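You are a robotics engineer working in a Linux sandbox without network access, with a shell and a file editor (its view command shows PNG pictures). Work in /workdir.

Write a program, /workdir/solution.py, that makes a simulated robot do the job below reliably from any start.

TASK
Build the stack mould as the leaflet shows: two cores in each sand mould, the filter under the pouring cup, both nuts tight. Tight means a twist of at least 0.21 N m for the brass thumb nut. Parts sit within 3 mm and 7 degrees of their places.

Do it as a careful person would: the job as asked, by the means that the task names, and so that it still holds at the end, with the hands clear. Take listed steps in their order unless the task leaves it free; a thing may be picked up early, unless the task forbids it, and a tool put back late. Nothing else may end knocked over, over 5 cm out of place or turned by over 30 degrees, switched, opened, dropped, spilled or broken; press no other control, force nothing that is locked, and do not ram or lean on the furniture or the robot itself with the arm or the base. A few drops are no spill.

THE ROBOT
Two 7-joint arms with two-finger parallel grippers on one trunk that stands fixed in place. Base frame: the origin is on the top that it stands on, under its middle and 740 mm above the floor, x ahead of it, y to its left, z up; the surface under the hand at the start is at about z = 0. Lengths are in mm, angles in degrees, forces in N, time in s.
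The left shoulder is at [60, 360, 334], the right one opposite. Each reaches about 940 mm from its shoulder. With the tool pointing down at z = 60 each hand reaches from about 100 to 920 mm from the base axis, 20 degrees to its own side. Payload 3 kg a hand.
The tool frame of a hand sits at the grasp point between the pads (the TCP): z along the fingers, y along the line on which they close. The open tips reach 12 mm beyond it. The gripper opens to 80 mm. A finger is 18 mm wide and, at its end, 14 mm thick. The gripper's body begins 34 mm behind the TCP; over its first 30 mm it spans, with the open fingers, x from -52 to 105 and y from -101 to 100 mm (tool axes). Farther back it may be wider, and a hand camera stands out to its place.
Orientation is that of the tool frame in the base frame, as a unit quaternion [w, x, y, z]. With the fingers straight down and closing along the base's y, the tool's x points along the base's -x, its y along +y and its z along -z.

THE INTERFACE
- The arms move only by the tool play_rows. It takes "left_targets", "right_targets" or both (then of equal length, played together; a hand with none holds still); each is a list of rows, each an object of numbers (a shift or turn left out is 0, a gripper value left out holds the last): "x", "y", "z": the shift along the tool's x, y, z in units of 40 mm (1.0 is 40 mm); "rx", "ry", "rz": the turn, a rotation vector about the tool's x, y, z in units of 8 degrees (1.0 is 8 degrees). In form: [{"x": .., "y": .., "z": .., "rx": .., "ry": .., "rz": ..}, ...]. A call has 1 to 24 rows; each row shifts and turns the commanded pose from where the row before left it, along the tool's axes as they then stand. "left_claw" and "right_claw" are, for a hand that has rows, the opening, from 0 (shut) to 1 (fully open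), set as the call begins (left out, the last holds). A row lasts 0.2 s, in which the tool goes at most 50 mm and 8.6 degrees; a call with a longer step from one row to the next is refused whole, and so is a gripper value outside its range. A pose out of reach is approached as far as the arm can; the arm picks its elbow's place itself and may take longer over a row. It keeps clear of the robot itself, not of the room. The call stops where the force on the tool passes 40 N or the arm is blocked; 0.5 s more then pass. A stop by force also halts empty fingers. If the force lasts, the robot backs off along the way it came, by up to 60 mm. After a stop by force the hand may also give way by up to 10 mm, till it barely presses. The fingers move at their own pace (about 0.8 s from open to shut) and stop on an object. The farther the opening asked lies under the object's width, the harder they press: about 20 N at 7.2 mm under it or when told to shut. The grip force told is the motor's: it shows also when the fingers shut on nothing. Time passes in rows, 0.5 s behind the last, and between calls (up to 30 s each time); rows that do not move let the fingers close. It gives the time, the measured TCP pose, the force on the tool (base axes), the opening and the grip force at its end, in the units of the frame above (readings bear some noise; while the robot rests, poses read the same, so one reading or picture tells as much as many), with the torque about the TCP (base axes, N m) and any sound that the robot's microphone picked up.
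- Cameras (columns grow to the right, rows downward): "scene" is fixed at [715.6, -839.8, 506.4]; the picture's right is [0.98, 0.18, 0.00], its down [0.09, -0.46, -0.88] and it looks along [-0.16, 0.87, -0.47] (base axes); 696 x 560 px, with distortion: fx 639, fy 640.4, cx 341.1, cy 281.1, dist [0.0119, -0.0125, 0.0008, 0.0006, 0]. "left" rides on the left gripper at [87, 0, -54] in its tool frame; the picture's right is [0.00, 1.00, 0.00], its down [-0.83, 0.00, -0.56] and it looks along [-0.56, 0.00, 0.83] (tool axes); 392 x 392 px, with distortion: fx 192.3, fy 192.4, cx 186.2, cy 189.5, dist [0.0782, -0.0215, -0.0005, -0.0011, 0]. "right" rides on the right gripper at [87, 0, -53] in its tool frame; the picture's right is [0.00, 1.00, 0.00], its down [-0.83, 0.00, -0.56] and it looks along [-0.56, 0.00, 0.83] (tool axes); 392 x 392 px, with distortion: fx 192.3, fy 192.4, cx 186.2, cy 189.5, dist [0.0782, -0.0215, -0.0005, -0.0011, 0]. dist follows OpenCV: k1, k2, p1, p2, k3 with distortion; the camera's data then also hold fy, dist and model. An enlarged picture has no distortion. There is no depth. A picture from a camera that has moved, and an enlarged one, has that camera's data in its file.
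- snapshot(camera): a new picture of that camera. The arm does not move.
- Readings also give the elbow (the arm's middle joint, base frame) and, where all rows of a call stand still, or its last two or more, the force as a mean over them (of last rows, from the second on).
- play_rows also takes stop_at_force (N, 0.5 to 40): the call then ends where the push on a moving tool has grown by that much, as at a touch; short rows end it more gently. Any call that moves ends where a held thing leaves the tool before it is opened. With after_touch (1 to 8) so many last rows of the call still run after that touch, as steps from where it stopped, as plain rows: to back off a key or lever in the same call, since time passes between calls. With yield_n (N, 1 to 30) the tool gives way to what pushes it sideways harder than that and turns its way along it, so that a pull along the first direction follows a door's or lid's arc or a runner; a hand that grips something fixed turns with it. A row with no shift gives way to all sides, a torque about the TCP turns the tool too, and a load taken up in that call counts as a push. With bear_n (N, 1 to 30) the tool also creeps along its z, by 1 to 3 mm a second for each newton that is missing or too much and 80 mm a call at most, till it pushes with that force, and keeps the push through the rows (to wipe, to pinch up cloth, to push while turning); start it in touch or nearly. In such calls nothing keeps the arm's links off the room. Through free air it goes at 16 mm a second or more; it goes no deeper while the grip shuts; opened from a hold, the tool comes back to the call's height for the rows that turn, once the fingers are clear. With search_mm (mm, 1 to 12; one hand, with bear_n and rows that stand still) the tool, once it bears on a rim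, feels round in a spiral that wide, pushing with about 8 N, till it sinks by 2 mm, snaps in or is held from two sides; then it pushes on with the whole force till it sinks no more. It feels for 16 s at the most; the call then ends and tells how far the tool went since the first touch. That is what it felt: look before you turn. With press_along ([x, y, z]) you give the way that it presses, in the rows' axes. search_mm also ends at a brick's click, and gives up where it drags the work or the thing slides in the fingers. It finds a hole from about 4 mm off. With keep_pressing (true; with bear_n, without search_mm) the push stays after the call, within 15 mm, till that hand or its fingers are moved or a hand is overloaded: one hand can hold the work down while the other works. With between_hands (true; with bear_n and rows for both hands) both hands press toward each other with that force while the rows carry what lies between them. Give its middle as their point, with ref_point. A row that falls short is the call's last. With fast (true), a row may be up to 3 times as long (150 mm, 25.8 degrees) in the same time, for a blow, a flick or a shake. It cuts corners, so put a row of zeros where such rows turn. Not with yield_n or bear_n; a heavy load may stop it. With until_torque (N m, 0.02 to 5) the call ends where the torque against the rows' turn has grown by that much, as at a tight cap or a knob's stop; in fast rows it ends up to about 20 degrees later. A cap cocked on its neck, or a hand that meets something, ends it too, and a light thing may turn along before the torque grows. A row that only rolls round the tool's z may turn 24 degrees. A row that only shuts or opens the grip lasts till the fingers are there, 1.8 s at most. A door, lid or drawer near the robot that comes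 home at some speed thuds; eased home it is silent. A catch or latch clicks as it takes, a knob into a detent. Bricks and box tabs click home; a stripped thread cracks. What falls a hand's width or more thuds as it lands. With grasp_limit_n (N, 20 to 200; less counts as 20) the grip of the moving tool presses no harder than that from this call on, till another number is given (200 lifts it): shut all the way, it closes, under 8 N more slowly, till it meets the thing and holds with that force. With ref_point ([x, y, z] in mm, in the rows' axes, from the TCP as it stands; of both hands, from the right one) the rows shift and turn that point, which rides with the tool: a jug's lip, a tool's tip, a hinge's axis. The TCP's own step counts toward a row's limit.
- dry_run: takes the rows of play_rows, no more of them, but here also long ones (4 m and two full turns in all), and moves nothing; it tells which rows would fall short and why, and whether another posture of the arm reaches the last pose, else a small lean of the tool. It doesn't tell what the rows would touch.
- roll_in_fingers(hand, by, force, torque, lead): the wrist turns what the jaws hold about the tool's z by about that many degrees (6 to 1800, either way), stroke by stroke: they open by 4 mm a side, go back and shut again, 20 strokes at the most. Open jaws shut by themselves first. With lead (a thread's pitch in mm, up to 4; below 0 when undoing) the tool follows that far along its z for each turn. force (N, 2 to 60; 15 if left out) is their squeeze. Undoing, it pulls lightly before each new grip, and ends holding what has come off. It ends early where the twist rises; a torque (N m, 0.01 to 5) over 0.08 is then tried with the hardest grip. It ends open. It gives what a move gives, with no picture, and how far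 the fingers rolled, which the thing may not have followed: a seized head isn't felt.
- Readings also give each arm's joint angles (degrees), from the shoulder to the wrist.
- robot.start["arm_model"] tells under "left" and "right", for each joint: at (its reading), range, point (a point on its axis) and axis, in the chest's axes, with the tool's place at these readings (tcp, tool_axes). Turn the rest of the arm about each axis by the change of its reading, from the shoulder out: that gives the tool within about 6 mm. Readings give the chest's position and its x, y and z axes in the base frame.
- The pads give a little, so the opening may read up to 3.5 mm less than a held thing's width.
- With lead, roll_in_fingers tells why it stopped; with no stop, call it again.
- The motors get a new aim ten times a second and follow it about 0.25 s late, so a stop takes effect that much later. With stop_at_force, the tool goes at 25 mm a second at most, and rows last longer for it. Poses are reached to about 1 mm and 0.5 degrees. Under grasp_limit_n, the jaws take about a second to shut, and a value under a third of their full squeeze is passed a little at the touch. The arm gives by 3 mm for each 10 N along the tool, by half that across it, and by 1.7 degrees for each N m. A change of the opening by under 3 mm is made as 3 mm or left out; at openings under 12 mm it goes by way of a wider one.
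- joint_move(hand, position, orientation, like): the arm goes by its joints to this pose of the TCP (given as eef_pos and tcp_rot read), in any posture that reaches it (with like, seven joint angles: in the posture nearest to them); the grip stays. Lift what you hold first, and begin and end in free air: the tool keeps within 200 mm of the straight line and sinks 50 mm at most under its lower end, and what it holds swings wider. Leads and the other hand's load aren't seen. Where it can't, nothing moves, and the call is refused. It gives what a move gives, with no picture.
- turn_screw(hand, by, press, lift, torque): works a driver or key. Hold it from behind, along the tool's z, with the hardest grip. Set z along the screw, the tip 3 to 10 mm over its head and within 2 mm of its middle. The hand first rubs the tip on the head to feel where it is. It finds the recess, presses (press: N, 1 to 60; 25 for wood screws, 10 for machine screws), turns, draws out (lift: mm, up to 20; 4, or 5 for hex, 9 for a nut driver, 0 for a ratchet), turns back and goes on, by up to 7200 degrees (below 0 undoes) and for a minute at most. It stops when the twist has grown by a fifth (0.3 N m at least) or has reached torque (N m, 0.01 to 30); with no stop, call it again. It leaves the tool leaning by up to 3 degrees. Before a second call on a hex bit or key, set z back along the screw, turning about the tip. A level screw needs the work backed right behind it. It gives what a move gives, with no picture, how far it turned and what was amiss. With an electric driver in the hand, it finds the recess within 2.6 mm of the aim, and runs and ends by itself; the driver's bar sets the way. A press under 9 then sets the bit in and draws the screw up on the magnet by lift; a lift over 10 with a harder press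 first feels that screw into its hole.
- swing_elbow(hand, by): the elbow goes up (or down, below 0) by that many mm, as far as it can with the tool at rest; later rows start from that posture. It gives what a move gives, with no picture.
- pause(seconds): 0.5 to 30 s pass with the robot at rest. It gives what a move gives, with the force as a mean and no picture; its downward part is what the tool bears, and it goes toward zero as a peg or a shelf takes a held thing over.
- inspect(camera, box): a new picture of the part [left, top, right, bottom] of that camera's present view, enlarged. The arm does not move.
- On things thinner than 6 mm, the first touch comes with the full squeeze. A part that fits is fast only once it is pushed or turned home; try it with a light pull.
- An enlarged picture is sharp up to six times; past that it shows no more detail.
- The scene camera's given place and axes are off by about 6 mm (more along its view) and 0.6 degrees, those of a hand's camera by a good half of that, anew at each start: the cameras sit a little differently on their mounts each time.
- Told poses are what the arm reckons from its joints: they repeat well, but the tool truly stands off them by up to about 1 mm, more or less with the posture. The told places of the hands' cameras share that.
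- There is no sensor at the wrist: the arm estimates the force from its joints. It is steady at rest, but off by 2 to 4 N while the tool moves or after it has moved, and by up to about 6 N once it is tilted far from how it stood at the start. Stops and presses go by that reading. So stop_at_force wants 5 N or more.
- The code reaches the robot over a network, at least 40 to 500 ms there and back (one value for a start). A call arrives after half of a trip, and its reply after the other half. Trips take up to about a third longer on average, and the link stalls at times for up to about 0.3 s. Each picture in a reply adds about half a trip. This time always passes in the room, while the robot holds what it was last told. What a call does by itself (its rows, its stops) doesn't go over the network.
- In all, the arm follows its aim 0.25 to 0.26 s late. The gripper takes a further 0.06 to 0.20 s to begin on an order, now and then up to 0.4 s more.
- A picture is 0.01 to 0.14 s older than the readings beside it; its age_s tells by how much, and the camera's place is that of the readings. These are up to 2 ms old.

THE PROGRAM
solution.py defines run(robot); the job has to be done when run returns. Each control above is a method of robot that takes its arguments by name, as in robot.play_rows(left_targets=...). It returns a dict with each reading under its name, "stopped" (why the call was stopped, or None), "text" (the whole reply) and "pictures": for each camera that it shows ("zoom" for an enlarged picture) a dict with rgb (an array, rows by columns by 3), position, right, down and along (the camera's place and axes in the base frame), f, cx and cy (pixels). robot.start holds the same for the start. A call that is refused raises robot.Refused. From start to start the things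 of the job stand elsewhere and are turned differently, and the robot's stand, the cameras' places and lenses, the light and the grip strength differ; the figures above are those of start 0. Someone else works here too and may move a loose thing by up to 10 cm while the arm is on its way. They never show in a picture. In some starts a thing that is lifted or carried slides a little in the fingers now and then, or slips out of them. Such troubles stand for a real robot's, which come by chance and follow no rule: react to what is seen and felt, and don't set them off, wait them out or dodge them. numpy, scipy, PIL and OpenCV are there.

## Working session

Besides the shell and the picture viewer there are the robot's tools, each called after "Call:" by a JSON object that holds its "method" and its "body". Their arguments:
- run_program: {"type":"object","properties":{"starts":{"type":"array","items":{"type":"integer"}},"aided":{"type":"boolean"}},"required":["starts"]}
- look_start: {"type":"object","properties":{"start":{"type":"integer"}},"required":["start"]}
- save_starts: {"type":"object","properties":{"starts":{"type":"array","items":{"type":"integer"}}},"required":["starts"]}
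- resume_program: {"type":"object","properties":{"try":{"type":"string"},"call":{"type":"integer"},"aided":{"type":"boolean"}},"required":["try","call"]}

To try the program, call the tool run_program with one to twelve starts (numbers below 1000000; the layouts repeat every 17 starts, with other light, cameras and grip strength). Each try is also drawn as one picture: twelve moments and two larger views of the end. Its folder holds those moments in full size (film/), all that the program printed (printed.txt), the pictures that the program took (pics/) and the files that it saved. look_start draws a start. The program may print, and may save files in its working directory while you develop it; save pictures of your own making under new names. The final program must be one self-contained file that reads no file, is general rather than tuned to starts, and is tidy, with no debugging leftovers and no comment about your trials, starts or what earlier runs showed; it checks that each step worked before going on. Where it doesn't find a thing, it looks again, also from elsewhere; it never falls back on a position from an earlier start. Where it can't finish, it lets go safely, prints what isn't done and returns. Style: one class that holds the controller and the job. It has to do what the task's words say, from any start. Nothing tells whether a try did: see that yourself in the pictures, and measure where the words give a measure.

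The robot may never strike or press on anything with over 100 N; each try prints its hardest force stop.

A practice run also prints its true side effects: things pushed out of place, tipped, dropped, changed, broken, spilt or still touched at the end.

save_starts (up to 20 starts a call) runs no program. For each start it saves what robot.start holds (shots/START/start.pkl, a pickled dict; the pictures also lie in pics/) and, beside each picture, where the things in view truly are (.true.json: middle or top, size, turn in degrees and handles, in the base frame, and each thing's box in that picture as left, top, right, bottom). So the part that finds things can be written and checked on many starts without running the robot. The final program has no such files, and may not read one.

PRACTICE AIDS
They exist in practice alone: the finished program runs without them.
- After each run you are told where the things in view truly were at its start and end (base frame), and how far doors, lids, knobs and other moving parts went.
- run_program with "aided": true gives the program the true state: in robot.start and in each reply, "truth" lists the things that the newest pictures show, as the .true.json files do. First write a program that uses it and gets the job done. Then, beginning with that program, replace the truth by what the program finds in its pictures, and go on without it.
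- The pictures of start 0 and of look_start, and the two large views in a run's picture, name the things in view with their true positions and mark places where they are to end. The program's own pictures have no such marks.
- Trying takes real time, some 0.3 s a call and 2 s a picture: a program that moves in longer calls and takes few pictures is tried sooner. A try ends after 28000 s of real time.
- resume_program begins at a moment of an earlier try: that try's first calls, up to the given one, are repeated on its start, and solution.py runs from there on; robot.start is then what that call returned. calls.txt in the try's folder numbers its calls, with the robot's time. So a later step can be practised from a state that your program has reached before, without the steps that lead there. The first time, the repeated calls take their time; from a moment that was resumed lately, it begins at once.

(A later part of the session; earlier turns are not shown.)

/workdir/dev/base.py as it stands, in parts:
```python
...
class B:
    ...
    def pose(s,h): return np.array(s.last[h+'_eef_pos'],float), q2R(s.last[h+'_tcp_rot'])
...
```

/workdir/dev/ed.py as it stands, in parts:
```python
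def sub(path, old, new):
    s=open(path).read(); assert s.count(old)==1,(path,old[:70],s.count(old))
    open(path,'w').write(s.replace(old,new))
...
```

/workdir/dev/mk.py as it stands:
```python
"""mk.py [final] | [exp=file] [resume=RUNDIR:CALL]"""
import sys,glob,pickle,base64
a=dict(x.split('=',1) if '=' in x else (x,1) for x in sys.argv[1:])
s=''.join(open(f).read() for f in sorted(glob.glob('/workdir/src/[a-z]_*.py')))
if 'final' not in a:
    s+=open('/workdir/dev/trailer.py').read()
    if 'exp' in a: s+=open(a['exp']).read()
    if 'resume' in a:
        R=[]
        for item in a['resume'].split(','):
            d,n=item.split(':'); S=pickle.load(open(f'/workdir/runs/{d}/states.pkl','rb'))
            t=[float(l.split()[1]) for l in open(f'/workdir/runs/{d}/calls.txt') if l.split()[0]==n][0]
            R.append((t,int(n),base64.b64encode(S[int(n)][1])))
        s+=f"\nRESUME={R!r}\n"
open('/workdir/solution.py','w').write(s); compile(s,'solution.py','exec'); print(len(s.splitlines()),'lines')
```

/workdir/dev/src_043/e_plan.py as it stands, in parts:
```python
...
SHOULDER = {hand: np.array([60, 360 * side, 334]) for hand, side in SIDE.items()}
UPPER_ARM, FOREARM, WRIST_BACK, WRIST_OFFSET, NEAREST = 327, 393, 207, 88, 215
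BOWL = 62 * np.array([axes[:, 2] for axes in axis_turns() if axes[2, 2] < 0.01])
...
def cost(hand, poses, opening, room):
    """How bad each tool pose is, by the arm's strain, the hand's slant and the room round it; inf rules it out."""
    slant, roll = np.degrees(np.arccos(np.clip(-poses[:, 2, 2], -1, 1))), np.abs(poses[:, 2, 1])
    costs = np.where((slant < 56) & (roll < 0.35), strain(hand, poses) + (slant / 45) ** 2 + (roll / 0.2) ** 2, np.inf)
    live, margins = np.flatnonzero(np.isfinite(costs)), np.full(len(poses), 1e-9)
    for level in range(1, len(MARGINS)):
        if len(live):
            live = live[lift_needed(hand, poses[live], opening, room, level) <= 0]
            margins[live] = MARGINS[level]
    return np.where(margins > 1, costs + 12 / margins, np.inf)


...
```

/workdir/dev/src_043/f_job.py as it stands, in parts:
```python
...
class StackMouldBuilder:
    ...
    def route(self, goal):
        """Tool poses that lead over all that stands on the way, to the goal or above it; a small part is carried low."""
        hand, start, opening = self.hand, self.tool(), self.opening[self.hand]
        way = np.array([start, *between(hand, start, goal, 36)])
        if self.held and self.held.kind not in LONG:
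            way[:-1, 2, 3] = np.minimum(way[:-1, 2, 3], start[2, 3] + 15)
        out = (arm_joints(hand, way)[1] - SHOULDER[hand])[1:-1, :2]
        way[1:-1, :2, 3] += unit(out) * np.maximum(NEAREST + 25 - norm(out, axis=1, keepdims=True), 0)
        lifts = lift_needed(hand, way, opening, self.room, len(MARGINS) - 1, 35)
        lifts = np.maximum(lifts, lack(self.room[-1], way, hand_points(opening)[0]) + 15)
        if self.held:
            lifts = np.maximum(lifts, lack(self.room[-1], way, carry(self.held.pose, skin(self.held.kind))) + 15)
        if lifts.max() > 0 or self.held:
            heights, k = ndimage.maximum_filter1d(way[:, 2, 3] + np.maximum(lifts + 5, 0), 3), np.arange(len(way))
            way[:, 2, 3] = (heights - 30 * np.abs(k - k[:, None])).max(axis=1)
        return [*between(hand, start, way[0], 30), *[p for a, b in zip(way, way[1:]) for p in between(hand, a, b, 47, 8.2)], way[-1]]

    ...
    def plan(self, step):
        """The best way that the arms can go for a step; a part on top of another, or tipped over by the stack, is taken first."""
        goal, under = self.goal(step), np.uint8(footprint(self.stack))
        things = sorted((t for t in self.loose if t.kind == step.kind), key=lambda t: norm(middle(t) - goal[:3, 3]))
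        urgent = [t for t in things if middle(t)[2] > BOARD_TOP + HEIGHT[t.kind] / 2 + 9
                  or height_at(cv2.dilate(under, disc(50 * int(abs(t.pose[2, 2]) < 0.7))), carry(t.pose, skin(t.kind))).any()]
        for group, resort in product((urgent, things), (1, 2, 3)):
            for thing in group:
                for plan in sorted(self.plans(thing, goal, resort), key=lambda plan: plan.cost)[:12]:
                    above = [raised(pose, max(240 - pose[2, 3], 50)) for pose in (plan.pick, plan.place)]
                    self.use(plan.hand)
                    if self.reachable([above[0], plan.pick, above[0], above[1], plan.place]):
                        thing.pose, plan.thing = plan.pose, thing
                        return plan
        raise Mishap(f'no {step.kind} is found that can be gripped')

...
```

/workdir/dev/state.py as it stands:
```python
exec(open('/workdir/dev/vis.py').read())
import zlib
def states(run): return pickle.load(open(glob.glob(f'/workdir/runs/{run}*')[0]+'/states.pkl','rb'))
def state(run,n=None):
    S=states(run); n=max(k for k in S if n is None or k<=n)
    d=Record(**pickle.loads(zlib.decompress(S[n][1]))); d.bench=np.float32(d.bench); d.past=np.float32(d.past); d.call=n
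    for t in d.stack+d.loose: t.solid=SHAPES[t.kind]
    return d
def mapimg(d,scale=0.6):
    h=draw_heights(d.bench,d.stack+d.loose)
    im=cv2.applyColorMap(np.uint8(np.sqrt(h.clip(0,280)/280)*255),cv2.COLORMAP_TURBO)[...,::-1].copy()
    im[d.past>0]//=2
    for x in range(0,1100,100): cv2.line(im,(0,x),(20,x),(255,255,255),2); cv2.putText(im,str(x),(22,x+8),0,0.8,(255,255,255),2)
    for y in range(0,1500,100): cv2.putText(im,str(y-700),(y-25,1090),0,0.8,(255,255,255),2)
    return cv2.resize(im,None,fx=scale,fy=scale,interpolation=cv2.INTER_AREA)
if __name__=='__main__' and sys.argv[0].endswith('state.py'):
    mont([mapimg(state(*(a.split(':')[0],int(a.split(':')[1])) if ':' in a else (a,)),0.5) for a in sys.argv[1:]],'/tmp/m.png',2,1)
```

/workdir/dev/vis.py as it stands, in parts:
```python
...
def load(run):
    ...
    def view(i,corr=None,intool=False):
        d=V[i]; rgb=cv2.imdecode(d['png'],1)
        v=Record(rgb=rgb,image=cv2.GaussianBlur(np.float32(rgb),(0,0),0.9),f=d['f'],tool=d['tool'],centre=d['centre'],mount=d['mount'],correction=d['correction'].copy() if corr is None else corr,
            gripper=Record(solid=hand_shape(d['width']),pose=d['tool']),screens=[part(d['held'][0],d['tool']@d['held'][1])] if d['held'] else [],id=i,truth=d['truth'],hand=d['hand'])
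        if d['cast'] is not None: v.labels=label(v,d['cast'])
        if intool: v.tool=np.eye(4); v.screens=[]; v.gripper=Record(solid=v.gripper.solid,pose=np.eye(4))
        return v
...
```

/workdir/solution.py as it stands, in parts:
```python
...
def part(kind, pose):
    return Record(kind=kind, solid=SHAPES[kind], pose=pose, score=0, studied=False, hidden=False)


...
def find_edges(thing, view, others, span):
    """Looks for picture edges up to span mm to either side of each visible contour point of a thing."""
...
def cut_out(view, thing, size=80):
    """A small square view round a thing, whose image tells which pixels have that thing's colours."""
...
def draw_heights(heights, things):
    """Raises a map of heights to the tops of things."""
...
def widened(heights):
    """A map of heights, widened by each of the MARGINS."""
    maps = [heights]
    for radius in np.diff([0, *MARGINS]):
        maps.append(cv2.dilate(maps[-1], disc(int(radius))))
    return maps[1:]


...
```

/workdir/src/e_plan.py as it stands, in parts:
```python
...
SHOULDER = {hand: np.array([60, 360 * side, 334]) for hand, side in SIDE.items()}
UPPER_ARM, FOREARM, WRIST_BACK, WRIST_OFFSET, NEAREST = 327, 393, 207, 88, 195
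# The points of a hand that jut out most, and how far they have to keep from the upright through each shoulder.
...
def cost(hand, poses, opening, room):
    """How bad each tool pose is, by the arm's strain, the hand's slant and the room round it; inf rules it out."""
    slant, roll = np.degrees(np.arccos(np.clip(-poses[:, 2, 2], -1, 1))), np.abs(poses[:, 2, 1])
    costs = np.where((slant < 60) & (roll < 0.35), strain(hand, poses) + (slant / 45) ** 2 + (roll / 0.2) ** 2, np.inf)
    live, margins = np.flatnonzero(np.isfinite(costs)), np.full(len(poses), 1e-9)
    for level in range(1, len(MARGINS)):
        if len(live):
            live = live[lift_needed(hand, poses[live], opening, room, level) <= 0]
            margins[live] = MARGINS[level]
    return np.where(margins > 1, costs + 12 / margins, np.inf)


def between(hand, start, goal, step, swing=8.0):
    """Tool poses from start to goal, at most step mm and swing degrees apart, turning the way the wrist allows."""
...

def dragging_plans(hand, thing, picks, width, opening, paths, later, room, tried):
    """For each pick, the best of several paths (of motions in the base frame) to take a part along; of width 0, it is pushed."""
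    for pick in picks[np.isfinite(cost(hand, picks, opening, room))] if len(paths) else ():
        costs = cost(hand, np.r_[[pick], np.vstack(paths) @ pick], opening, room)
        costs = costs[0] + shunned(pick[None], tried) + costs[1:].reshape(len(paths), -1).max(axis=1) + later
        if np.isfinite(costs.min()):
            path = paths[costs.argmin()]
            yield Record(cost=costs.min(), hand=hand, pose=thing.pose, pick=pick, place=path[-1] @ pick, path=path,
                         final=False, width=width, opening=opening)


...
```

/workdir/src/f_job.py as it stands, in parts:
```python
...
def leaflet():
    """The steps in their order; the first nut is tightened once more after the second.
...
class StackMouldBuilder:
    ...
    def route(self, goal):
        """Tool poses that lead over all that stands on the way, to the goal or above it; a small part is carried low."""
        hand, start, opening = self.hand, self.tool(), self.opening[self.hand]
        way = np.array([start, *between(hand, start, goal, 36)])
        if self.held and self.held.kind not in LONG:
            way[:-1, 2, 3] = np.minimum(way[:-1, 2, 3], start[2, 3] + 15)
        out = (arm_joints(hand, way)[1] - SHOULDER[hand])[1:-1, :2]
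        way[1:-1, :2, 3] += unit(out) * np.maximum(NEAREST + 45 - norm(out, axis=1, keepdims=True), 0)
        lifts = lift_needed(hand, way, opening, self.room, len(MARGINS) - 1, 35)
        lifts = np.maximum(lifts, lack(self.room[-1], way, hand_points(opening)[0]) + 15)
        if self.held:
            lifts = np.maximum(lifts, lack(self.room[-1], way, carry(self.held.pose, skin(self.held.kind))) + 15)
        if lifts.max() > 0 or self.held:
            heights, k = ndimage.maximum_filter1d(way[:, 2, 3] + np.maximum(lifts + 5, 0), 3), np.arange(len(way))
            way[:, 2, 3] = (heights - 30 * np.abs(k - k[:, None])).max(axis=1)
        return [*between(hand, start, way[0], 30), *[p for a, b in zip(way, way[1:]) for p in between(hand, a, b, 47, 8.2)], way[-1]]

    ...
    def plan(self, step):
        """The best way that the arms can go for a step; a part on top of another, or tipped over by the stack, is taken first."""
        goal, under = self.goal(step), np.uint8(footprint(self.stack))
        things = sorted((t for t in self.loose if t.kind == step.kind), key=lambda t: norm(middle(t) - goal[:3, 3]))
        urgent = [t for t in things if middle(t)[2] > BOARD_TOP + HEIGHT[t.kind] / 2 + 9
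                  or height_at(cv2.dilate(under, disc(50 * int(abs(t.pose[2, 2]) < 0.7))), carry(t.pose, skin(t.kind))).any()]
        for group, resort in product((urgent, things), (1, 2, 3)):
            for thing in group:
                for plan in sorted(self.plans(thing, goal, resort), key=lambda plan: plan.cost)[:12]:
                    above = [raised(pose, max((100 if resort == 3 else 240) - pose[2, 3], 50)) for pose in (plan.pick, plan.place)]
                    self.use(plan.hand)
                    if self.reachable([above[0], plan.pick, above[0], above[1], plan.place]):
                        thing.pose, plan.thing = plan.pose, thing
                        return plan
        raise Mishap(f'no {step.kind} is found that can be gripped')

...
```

```bash
cd /workdir && cp -r src dev/src_048 && cat > /tmp/e.py <<'EOF'
exec(open('dev/ed.py').read())
old=open('dev/src_043/e_plan.py').read()
between(P,'def dragging_plans',None,old[old.index('def dragging_plans'):])
sub(P,"327, 393, 207, 88, 195","327, 393, 207, 88, 215")
sub(P,"(slant < 60)","(slant < 56)")
sub(F,"np.maximum(NEAREST + 45 - norm","np.maximum(NEAREST + 25 - norm")
sub(F,"max((100 if resort == 3 else 240) - pose[2, 3], 50)","max(240 - pose[2, 3], 50)")
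EOF
python /tmp/e.py && diff -r dev/src_043 src; grep -h "roll_in_fingers" runs/043_start136/printed.txt | cut -c1-260; cat dev/t_filt2.py; grep -n "def cut_out" -A22 src/d_survey.py src/c_vision.py | cut -c1-190
```

```text
diff -r dev/src_043/e_plan.py src/e_plan.py
7a8,9
> # The points of a hand that jut out most, and how far they have to keep from the upright through each shoulder.
> JUTS, FOOT = np.array([(95, 0, -55), (-52, 0, -50), (0, 100, -40), (0, -100, -40)]), 109
85a88,89
>     juts = np.einsum('nij,kj->nki', poses[:, :2, :3], JUTS) + poses[:, None, :2, 3]
>     aloof = np.min([norm(juts - shoulder[:2], axis=2) for shoulder in SHOULDER.values()], axis=(0, 2))
87c91
<     return np.where((twist > 150) | (askew > 85) | (span > 714) | (near < NEAREST) | (across > 300), np.inf, strains)
---
>     return np.where((twist > 150) | (askew > 85) | (span > 714) | (near < NEAREST) | (across > 300) | (aloof < FOOT), np.inf, strains)
156,157c160,161
< def placing_grips(kind):
<     """Tool poses in a part's frame with which it can be put in its place, each with a cost of its own."""
---
> def placing_grips(kind, floor=0):
>     """Tool poses in a part's frame with which it can be put in its place, the finger tips over a floor, each with its own cost."""
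164c168,169
<     return [(pinch_down_to(GRIPS[kind].floor, tilt), 0) for tilt in ([0] if kind == 'nut' else [-24, -16, -8, 0, 7, 14, 21, 28, 36, 45])]
---
>     tilts = [0] if kind == 'nut' else [-24, -16, -8, 0, 7, 14, 21, 28, 36, 45]
>     return [(pinch_down_to(max(GRIPS[kind].floor, floor), tilt), 0) for tilt in tilts]
185,186c190,191
<     hold = GRIPS[thing.kind]
<     for pose, (grip, extra) in product(either_end(thing), placing_grips(thing.kind)):
---
>     hold, floor = GRIPS[thing.kind], height_at(goal_room[0], carry(goal, (0, 24, 0))) - goal[2, 3] + 0.6
>     for pose, (grip, extra) in product(either_end(thing), placing_grips(thing.kind, floor)):
diff -r dev/src_043/f_job.py src/f_job.py
31c31
< NUT_PITCH, NUT_TORQUE, TRIES = 1.25, 0.34, 18
---
> NUT_PITCH, NUT_TRAVEL, NUT_TORQUE, TRIES = 1.25, 7.5, 0.34, 18
49c49
<         self.hand, self.held, self.origin, self.dropped, self.room = 'right', None, None, None, widened(self.bench)
---
>         self.hand, self.held, self.origin, self.let_go, self.room = 'right', None, None, None, widened(self.bench)
75,76c75,76
<                 self.dropped, self.held = part(self.held.kind, self.tool() @ self.held.pose), None
<                 raise Mishap(f'the {self.dropped.kind} is not in the fingers')
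---
>                 self.let_go, self.held = part(self.held.kind, self.tool() @ self.held.pose), None
>                 raise Mishap(f'the {self.let_go.kind} is not in the fingers')
379c379
<         """Ways to bring a thing straight to the goal; as a second resort, to move it to a better place; as a third, to push it."""
---
>         """Ways to bring a thing to the goal, by resort: straight, by way of a better place, or after a push."""
390c390
<             elif underside(thing) < BASE_TOP + 8:
---
>             elif resort == 3 and underside(thing) < BASE_TOP + 8:
670,671c670,673
<         self.aim[self.hand] = self.tool()
<         return 'rose to the torque' in (self.reply['stopped'] or '')
---
>         self.aim[self.hand], stopped = self.tool(), self.reply['stopped'] or ''
>         if 'passed its limit' in stopped:
>             raise Mishap(stopped)
>         return 'rose to the torque' in stopped
675,679c677,681
<         gap, torque, self.held = nut.pose[2, 3] - self.goal(step)[2, 3], NUT_TORQUE, None
<         seat = self.tool()[2, 3] - gap
<         for _ in range(8):
<             tight = self.roll(int(np.clip(400 + 300 * gap, 400, 1800)), torque)
<             gap = self.tool()[2, 3] - seat
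---
>         gap, torque, self.held, self.let_go = nut.pose[2, 3] - self.goal(step)[2, 3], NUT_TORQUE, None, nut
>         seat, gap = self.tool()[2, 3] - gap, min(gap, NUT_TRAVEL)
>         for _ in range(10):
>             tight = self.roll(600, torque)
>             gap -= self.reply['fingers rolled'] * NUT_PITCH / 360
683a686
>                 gap += 200 * NUT_PITCH / 360
685a689
>             self.move(raised(self.tool(), seat + max(gap, 0) - self.tool()[2, 3]), 2, 1)
688c692,695
<         return self.seated(step, nut) and tight
---
>         self.let_go = None
>         if not self.seated(step, nut):
>             raise Mishap('the nut is not down in its place')
>         return tight
718a726,733
>     def check_filter(self):
>         """Makes sure that the filter is still in its recess before the cup hides it; if not, its step is taken up again."""
>         foam, = [t for t in self.stack if t.kind == 'filter']
>         if any(cut_out(view, foam).image[36:44, 36:44].mean() < 0.2 for view in self.views_round(foam, 1)):
>             self.forget(foam)
>             self.steps[:0] = [step for step in leaflet() if step.kind == 'filter']
>             raise Mishap('the filter has left its place')
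> 
720,723c735,738
<         """One go at a step; tells whether its part is in its place after it."""
<         dropped, self.dropped = self.dropped, None
<         if dropped and norm((middle(dropped) - self.goal(step)[:3, 3])[:2]) < 40:
<             return self.seated(step, dropped)
---
>         """One go at a step; tells whether it is done after it."""
>         let_go, self.let_go, goal = self.let_go, None, self.goal(step)[:2, 3]
>         if let_go and norm(middle(let_go)[:2] - goal) < 40:
>             return self.seated(step, let_go) and step.kind != 'nut'
725c740
<             if step.kind == nut.kind == 'nut' and norm((middle(nut) - self.goal(step)[:3, 3])[:2]) < 4 and lean(nut.pose) < 8:
---
>             if step.kind == nut.kind == 'nut' and norm(middle(nut)[:2] - goal) < 12 and lean(nut.pose) < 8:
726a742,743
>         if step.kind == 'cup' and not self.tried:
>             self.check_filter()
    roll_in_fingers 1800 t 1205.8 [458.9, -28.0, 192.5] elbow [220.8, 312.1, 614.1] q [  -6   20   52  124  -22   46 -208] 1050.0 7 None 
    roll_in_fingers 1800 t 1267.0 [458.7, -26.9, 190.3] elbow [222.7, 314.9, 614.2] q [  -7   20   53  125  -24   45 -208] 900.0 6 None 
    roll_in_fingers 1164 t 1292.5 [458.5, -27.4, 189.3] elbow [210.1, 302.1, 618.0] q [   0   17   45  125  -18   44 -159] 149.0 3 the twist at the wrist rose to the torque asked for 
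    roll_in_fingers 1800 t 1393.8 [487.1, 119.6, 191.3] elbow [148.1, 319.0, 646.2] q [   4    3   25  138    0   39 -188] 1000.0 7 None 
    roll_in_fingers 1481 t 1454.9 [487.1, 119.5, 188.7] elbow [150.0, 316.9, 644.9] q [   7    3   22  138   -2   39 -188] 900.0 6 None 
    roll_in_fingers 701 t 1488.6 [487.1, 119.4, 188.1] elbow [150.1, 315.2, 644.8] q [ 14   3  15 138  -1  39  -2] 223.0 4 the twist at the wrist rose to the torque asked for 
    roll_in_fingers 416 t 1520.1 [459.7, -27.3, 188.3] elbow [157.1, -284.1, 636.9] q [ 35   8   5 133  -1  40 -60] 38.0 2 the twist at the wrist rose to the torque asked for 
exec(open('/workdir/dev/state.py').read().split("if __name__")[0])
np.set_printoptions(suppress=True,precision=2,linewidth=200)
ims=[]
for r in sorted(glob.glob('/workdir/runs/043*')+glob.glob('/workdir/runs/039*')):
    run=r.split('/')[-1]; S=states(run); view,L,V=load(run)
    cup=[k for k in S if S[k][0]=='cup']
    if not cup: continue
    d=state(run,cup[-1]); f=[t for t in d.stack if t.kind=='filter'][0]; o=[t for t in d.stack if t is not f]
    first=[k for k in S if S[k][0]=='nut'][0]; out=[]
    for i,v in enumerate(V[:-2]):
        if v['n']<first: continue
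        v=view(i); t=part('filter',f.pose); e=find_edges(t,v,o,1)
        if e is None or len(e.local)<75: continue
        pts=carry(t.pose,[(x,y,18) for x,y in product(range(-8,9,2),repeat=2)]); px=np.int32(project(v,pts)[0]).clip(0,len(v.labels)-1)
        lab=np.bincount(v.labels[px[:,1],px[:,0]],minlength=11)/len(pts)
        out.append(f"v{i}:"+'+'.join(f"{n}{lab[k]:.2f}" for n,k in LABEL.items() if lab[k]>0.1))
        last=i
    print(run,' '.join(out[-5:]))
    if run[-3:] in ('136','141','145','149'): ims.append(view(last).rgb)
mont(ims,'/tmp/m.png',4,0.8)
src/d_survey.py:46:def cut_out(view, thing, size=80):
src/d_survey.py-47-    """A small square view round a thing, whose image tells which pixels have that thing's colours."""
src/d_survey.py-48-    pixel, depth = project(view, middle(thing))
src/d_survey.py-49-    scale = size * depth / view.f / (2.6 * thing.solid.extent + 20)
src/d_survey.py-50-    warp = np.c_[scale * np.eye(2), size / 2 - scale * pixel]
src/d_survey.py-51-    labels = cv2.warpAffine(view.labels, warp, (size, size), flags=cv2.INTER_NEAREST)
src/d_survey.py-52-    mask = ndimage.binary_fill_holes(np.isin(labels, [LABEL[name] for name in LOOKS[thing.kind]]))
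src/d_survey.py-53-    return Record(**{**vars(view), 'f': view.f * scale, 'centre': (view.centre - pixel) * scale + size / 2,
src/d_survey.py-54-                     'image': np.float32(np.where(labels > 0, mask, 0.5))})
src/d_survey.py-55-
src/d_survey.py-56-
src/d_survey.py-57-def likeness(thing, cut, play=0):
src/d_survey.py-58-    """How well a thing's colours fill its silhouette and end there, and the best shift of up to play pixels."""
src/d_survey.py-59-    inside = silhouette(thing, cut)
src/d_survey.py-60-    round_it = cv2.dilate(inside, disc(3)) - inside
src/d_survey.py-61-    template = np.float32(inside / max(inside.sum(), 1) - round_it / max(round_it.sum(), 1))
src/d_survey.py-62-    _, score, _, where = cv2.minMaxLoc(cv2.matchTemplate(np.pad(cut.image, play), template, cv2.TM_CCORR))
src/d_survey.py-63-    return score, np.array(where) - play
src/d_survey.py-64-
src/d_survey.py-65-
src/d_survey.py-66-def showing(thing, views):
src/d_survey.py-67-    """Those of the views that have a thing in the picture, the fullest first."""
src/d_survey.py-68-    def share(view):
```

```bash
cd /workdir && cat > dev/t_filt3.py <<'EOF'
exec(open('/workdir/dev/state.py').read().split("if __name__")[0])
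for r in sorted(glob.glob('/workdir/runs/043*')):
    run=r.split('/')[-1]; S=states(run); view,L,V=load(run)
    cup=[k for k in S if S[k][0]=='cup']
    if not cup: continue
    d=state(run,cup[-1]); f=[t for t in d.stack if t.kind=='filter'][0]; o=[t for t in d.stack if t is not f]
    first=[k for k in S if S[k][0]=='nut'][0]; out=[]
    for i,v in enumerate(V[:-2]):
        if v['n']<first: continue
        v=view(i); t=part('filter',f.pose); e=find_edges(t,v,o,1)
        if e is None or len(e.local)<75: continue
        out.append(f"v{i}:{cut_out(v,f).image[36:44,36:44].mean():.2f}")
    room=widened(draw_heights(d.bench,o+d.loose))
    print(run,' '.join(out[-6:]))
EOF
timeout 400 python dev/t_filt3.py; python dev/mk.py final && python -m pyflakes solution.py 2>&1 | head; awk 'length>135' solution.py | wc -l; grep -n "open(\|pickle\|print(\|truth" solution.py
```

```text
043_start136 v214:1.00 v218:1.00
043_start137 v222:1.00
043_start138 v222:1.00
043_start140 v220:1.00
043_start141 v202:1.00 v207:1.00 v223:1.00 v252:0.00 v275:0.22 v289:0.00
043_start143 v207:1.00 v212:1.00 v223:1.00 v228:1.00 v251:1.00
043_start144 v272:1.00
043_start145 v191:1.00
043_start146 v218:1.00
043_start149 v179:1.00 v184:1.00 v201:1.00 v204:1.00
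043_start151 v290:1.00
1773 lines
python3.13: No module named pyflakes
6
495:def footprint(things):
511:    under = footprint([t for t in long_parts if t.kind != 'base'])
1346:                self.take_stock(find_round_parts(stations, footprint([host]), floor, self.ground(), self.stack + self.loose), [])
1368:        goal, under = self.goal(step), np.uint8(footprint(self.stack))
1425:        if not height_at(footprint(self.stack), middle(thing)):
1767:                print(f'Trying again: {mishap}')
1769:        print('Not done: ' + ', '.join(step.kind for step in self.steps) if self.steps else 'The stack mould is built.')
```

```bash
cd /workdir && sed -i 's/image\[36:44, 36:44\].mean() < 0.2/image[36:44, 36:44].mean() < 0.4/' src/f_job.py && python dev/mk.py final && cp -r src dev/src_049 && cp solution.py dev/final_049.py && python -c "
import solution; print(len(solution.leaflet()))"; rm -rf __pycache__
```

```text
1773 lines
21
```

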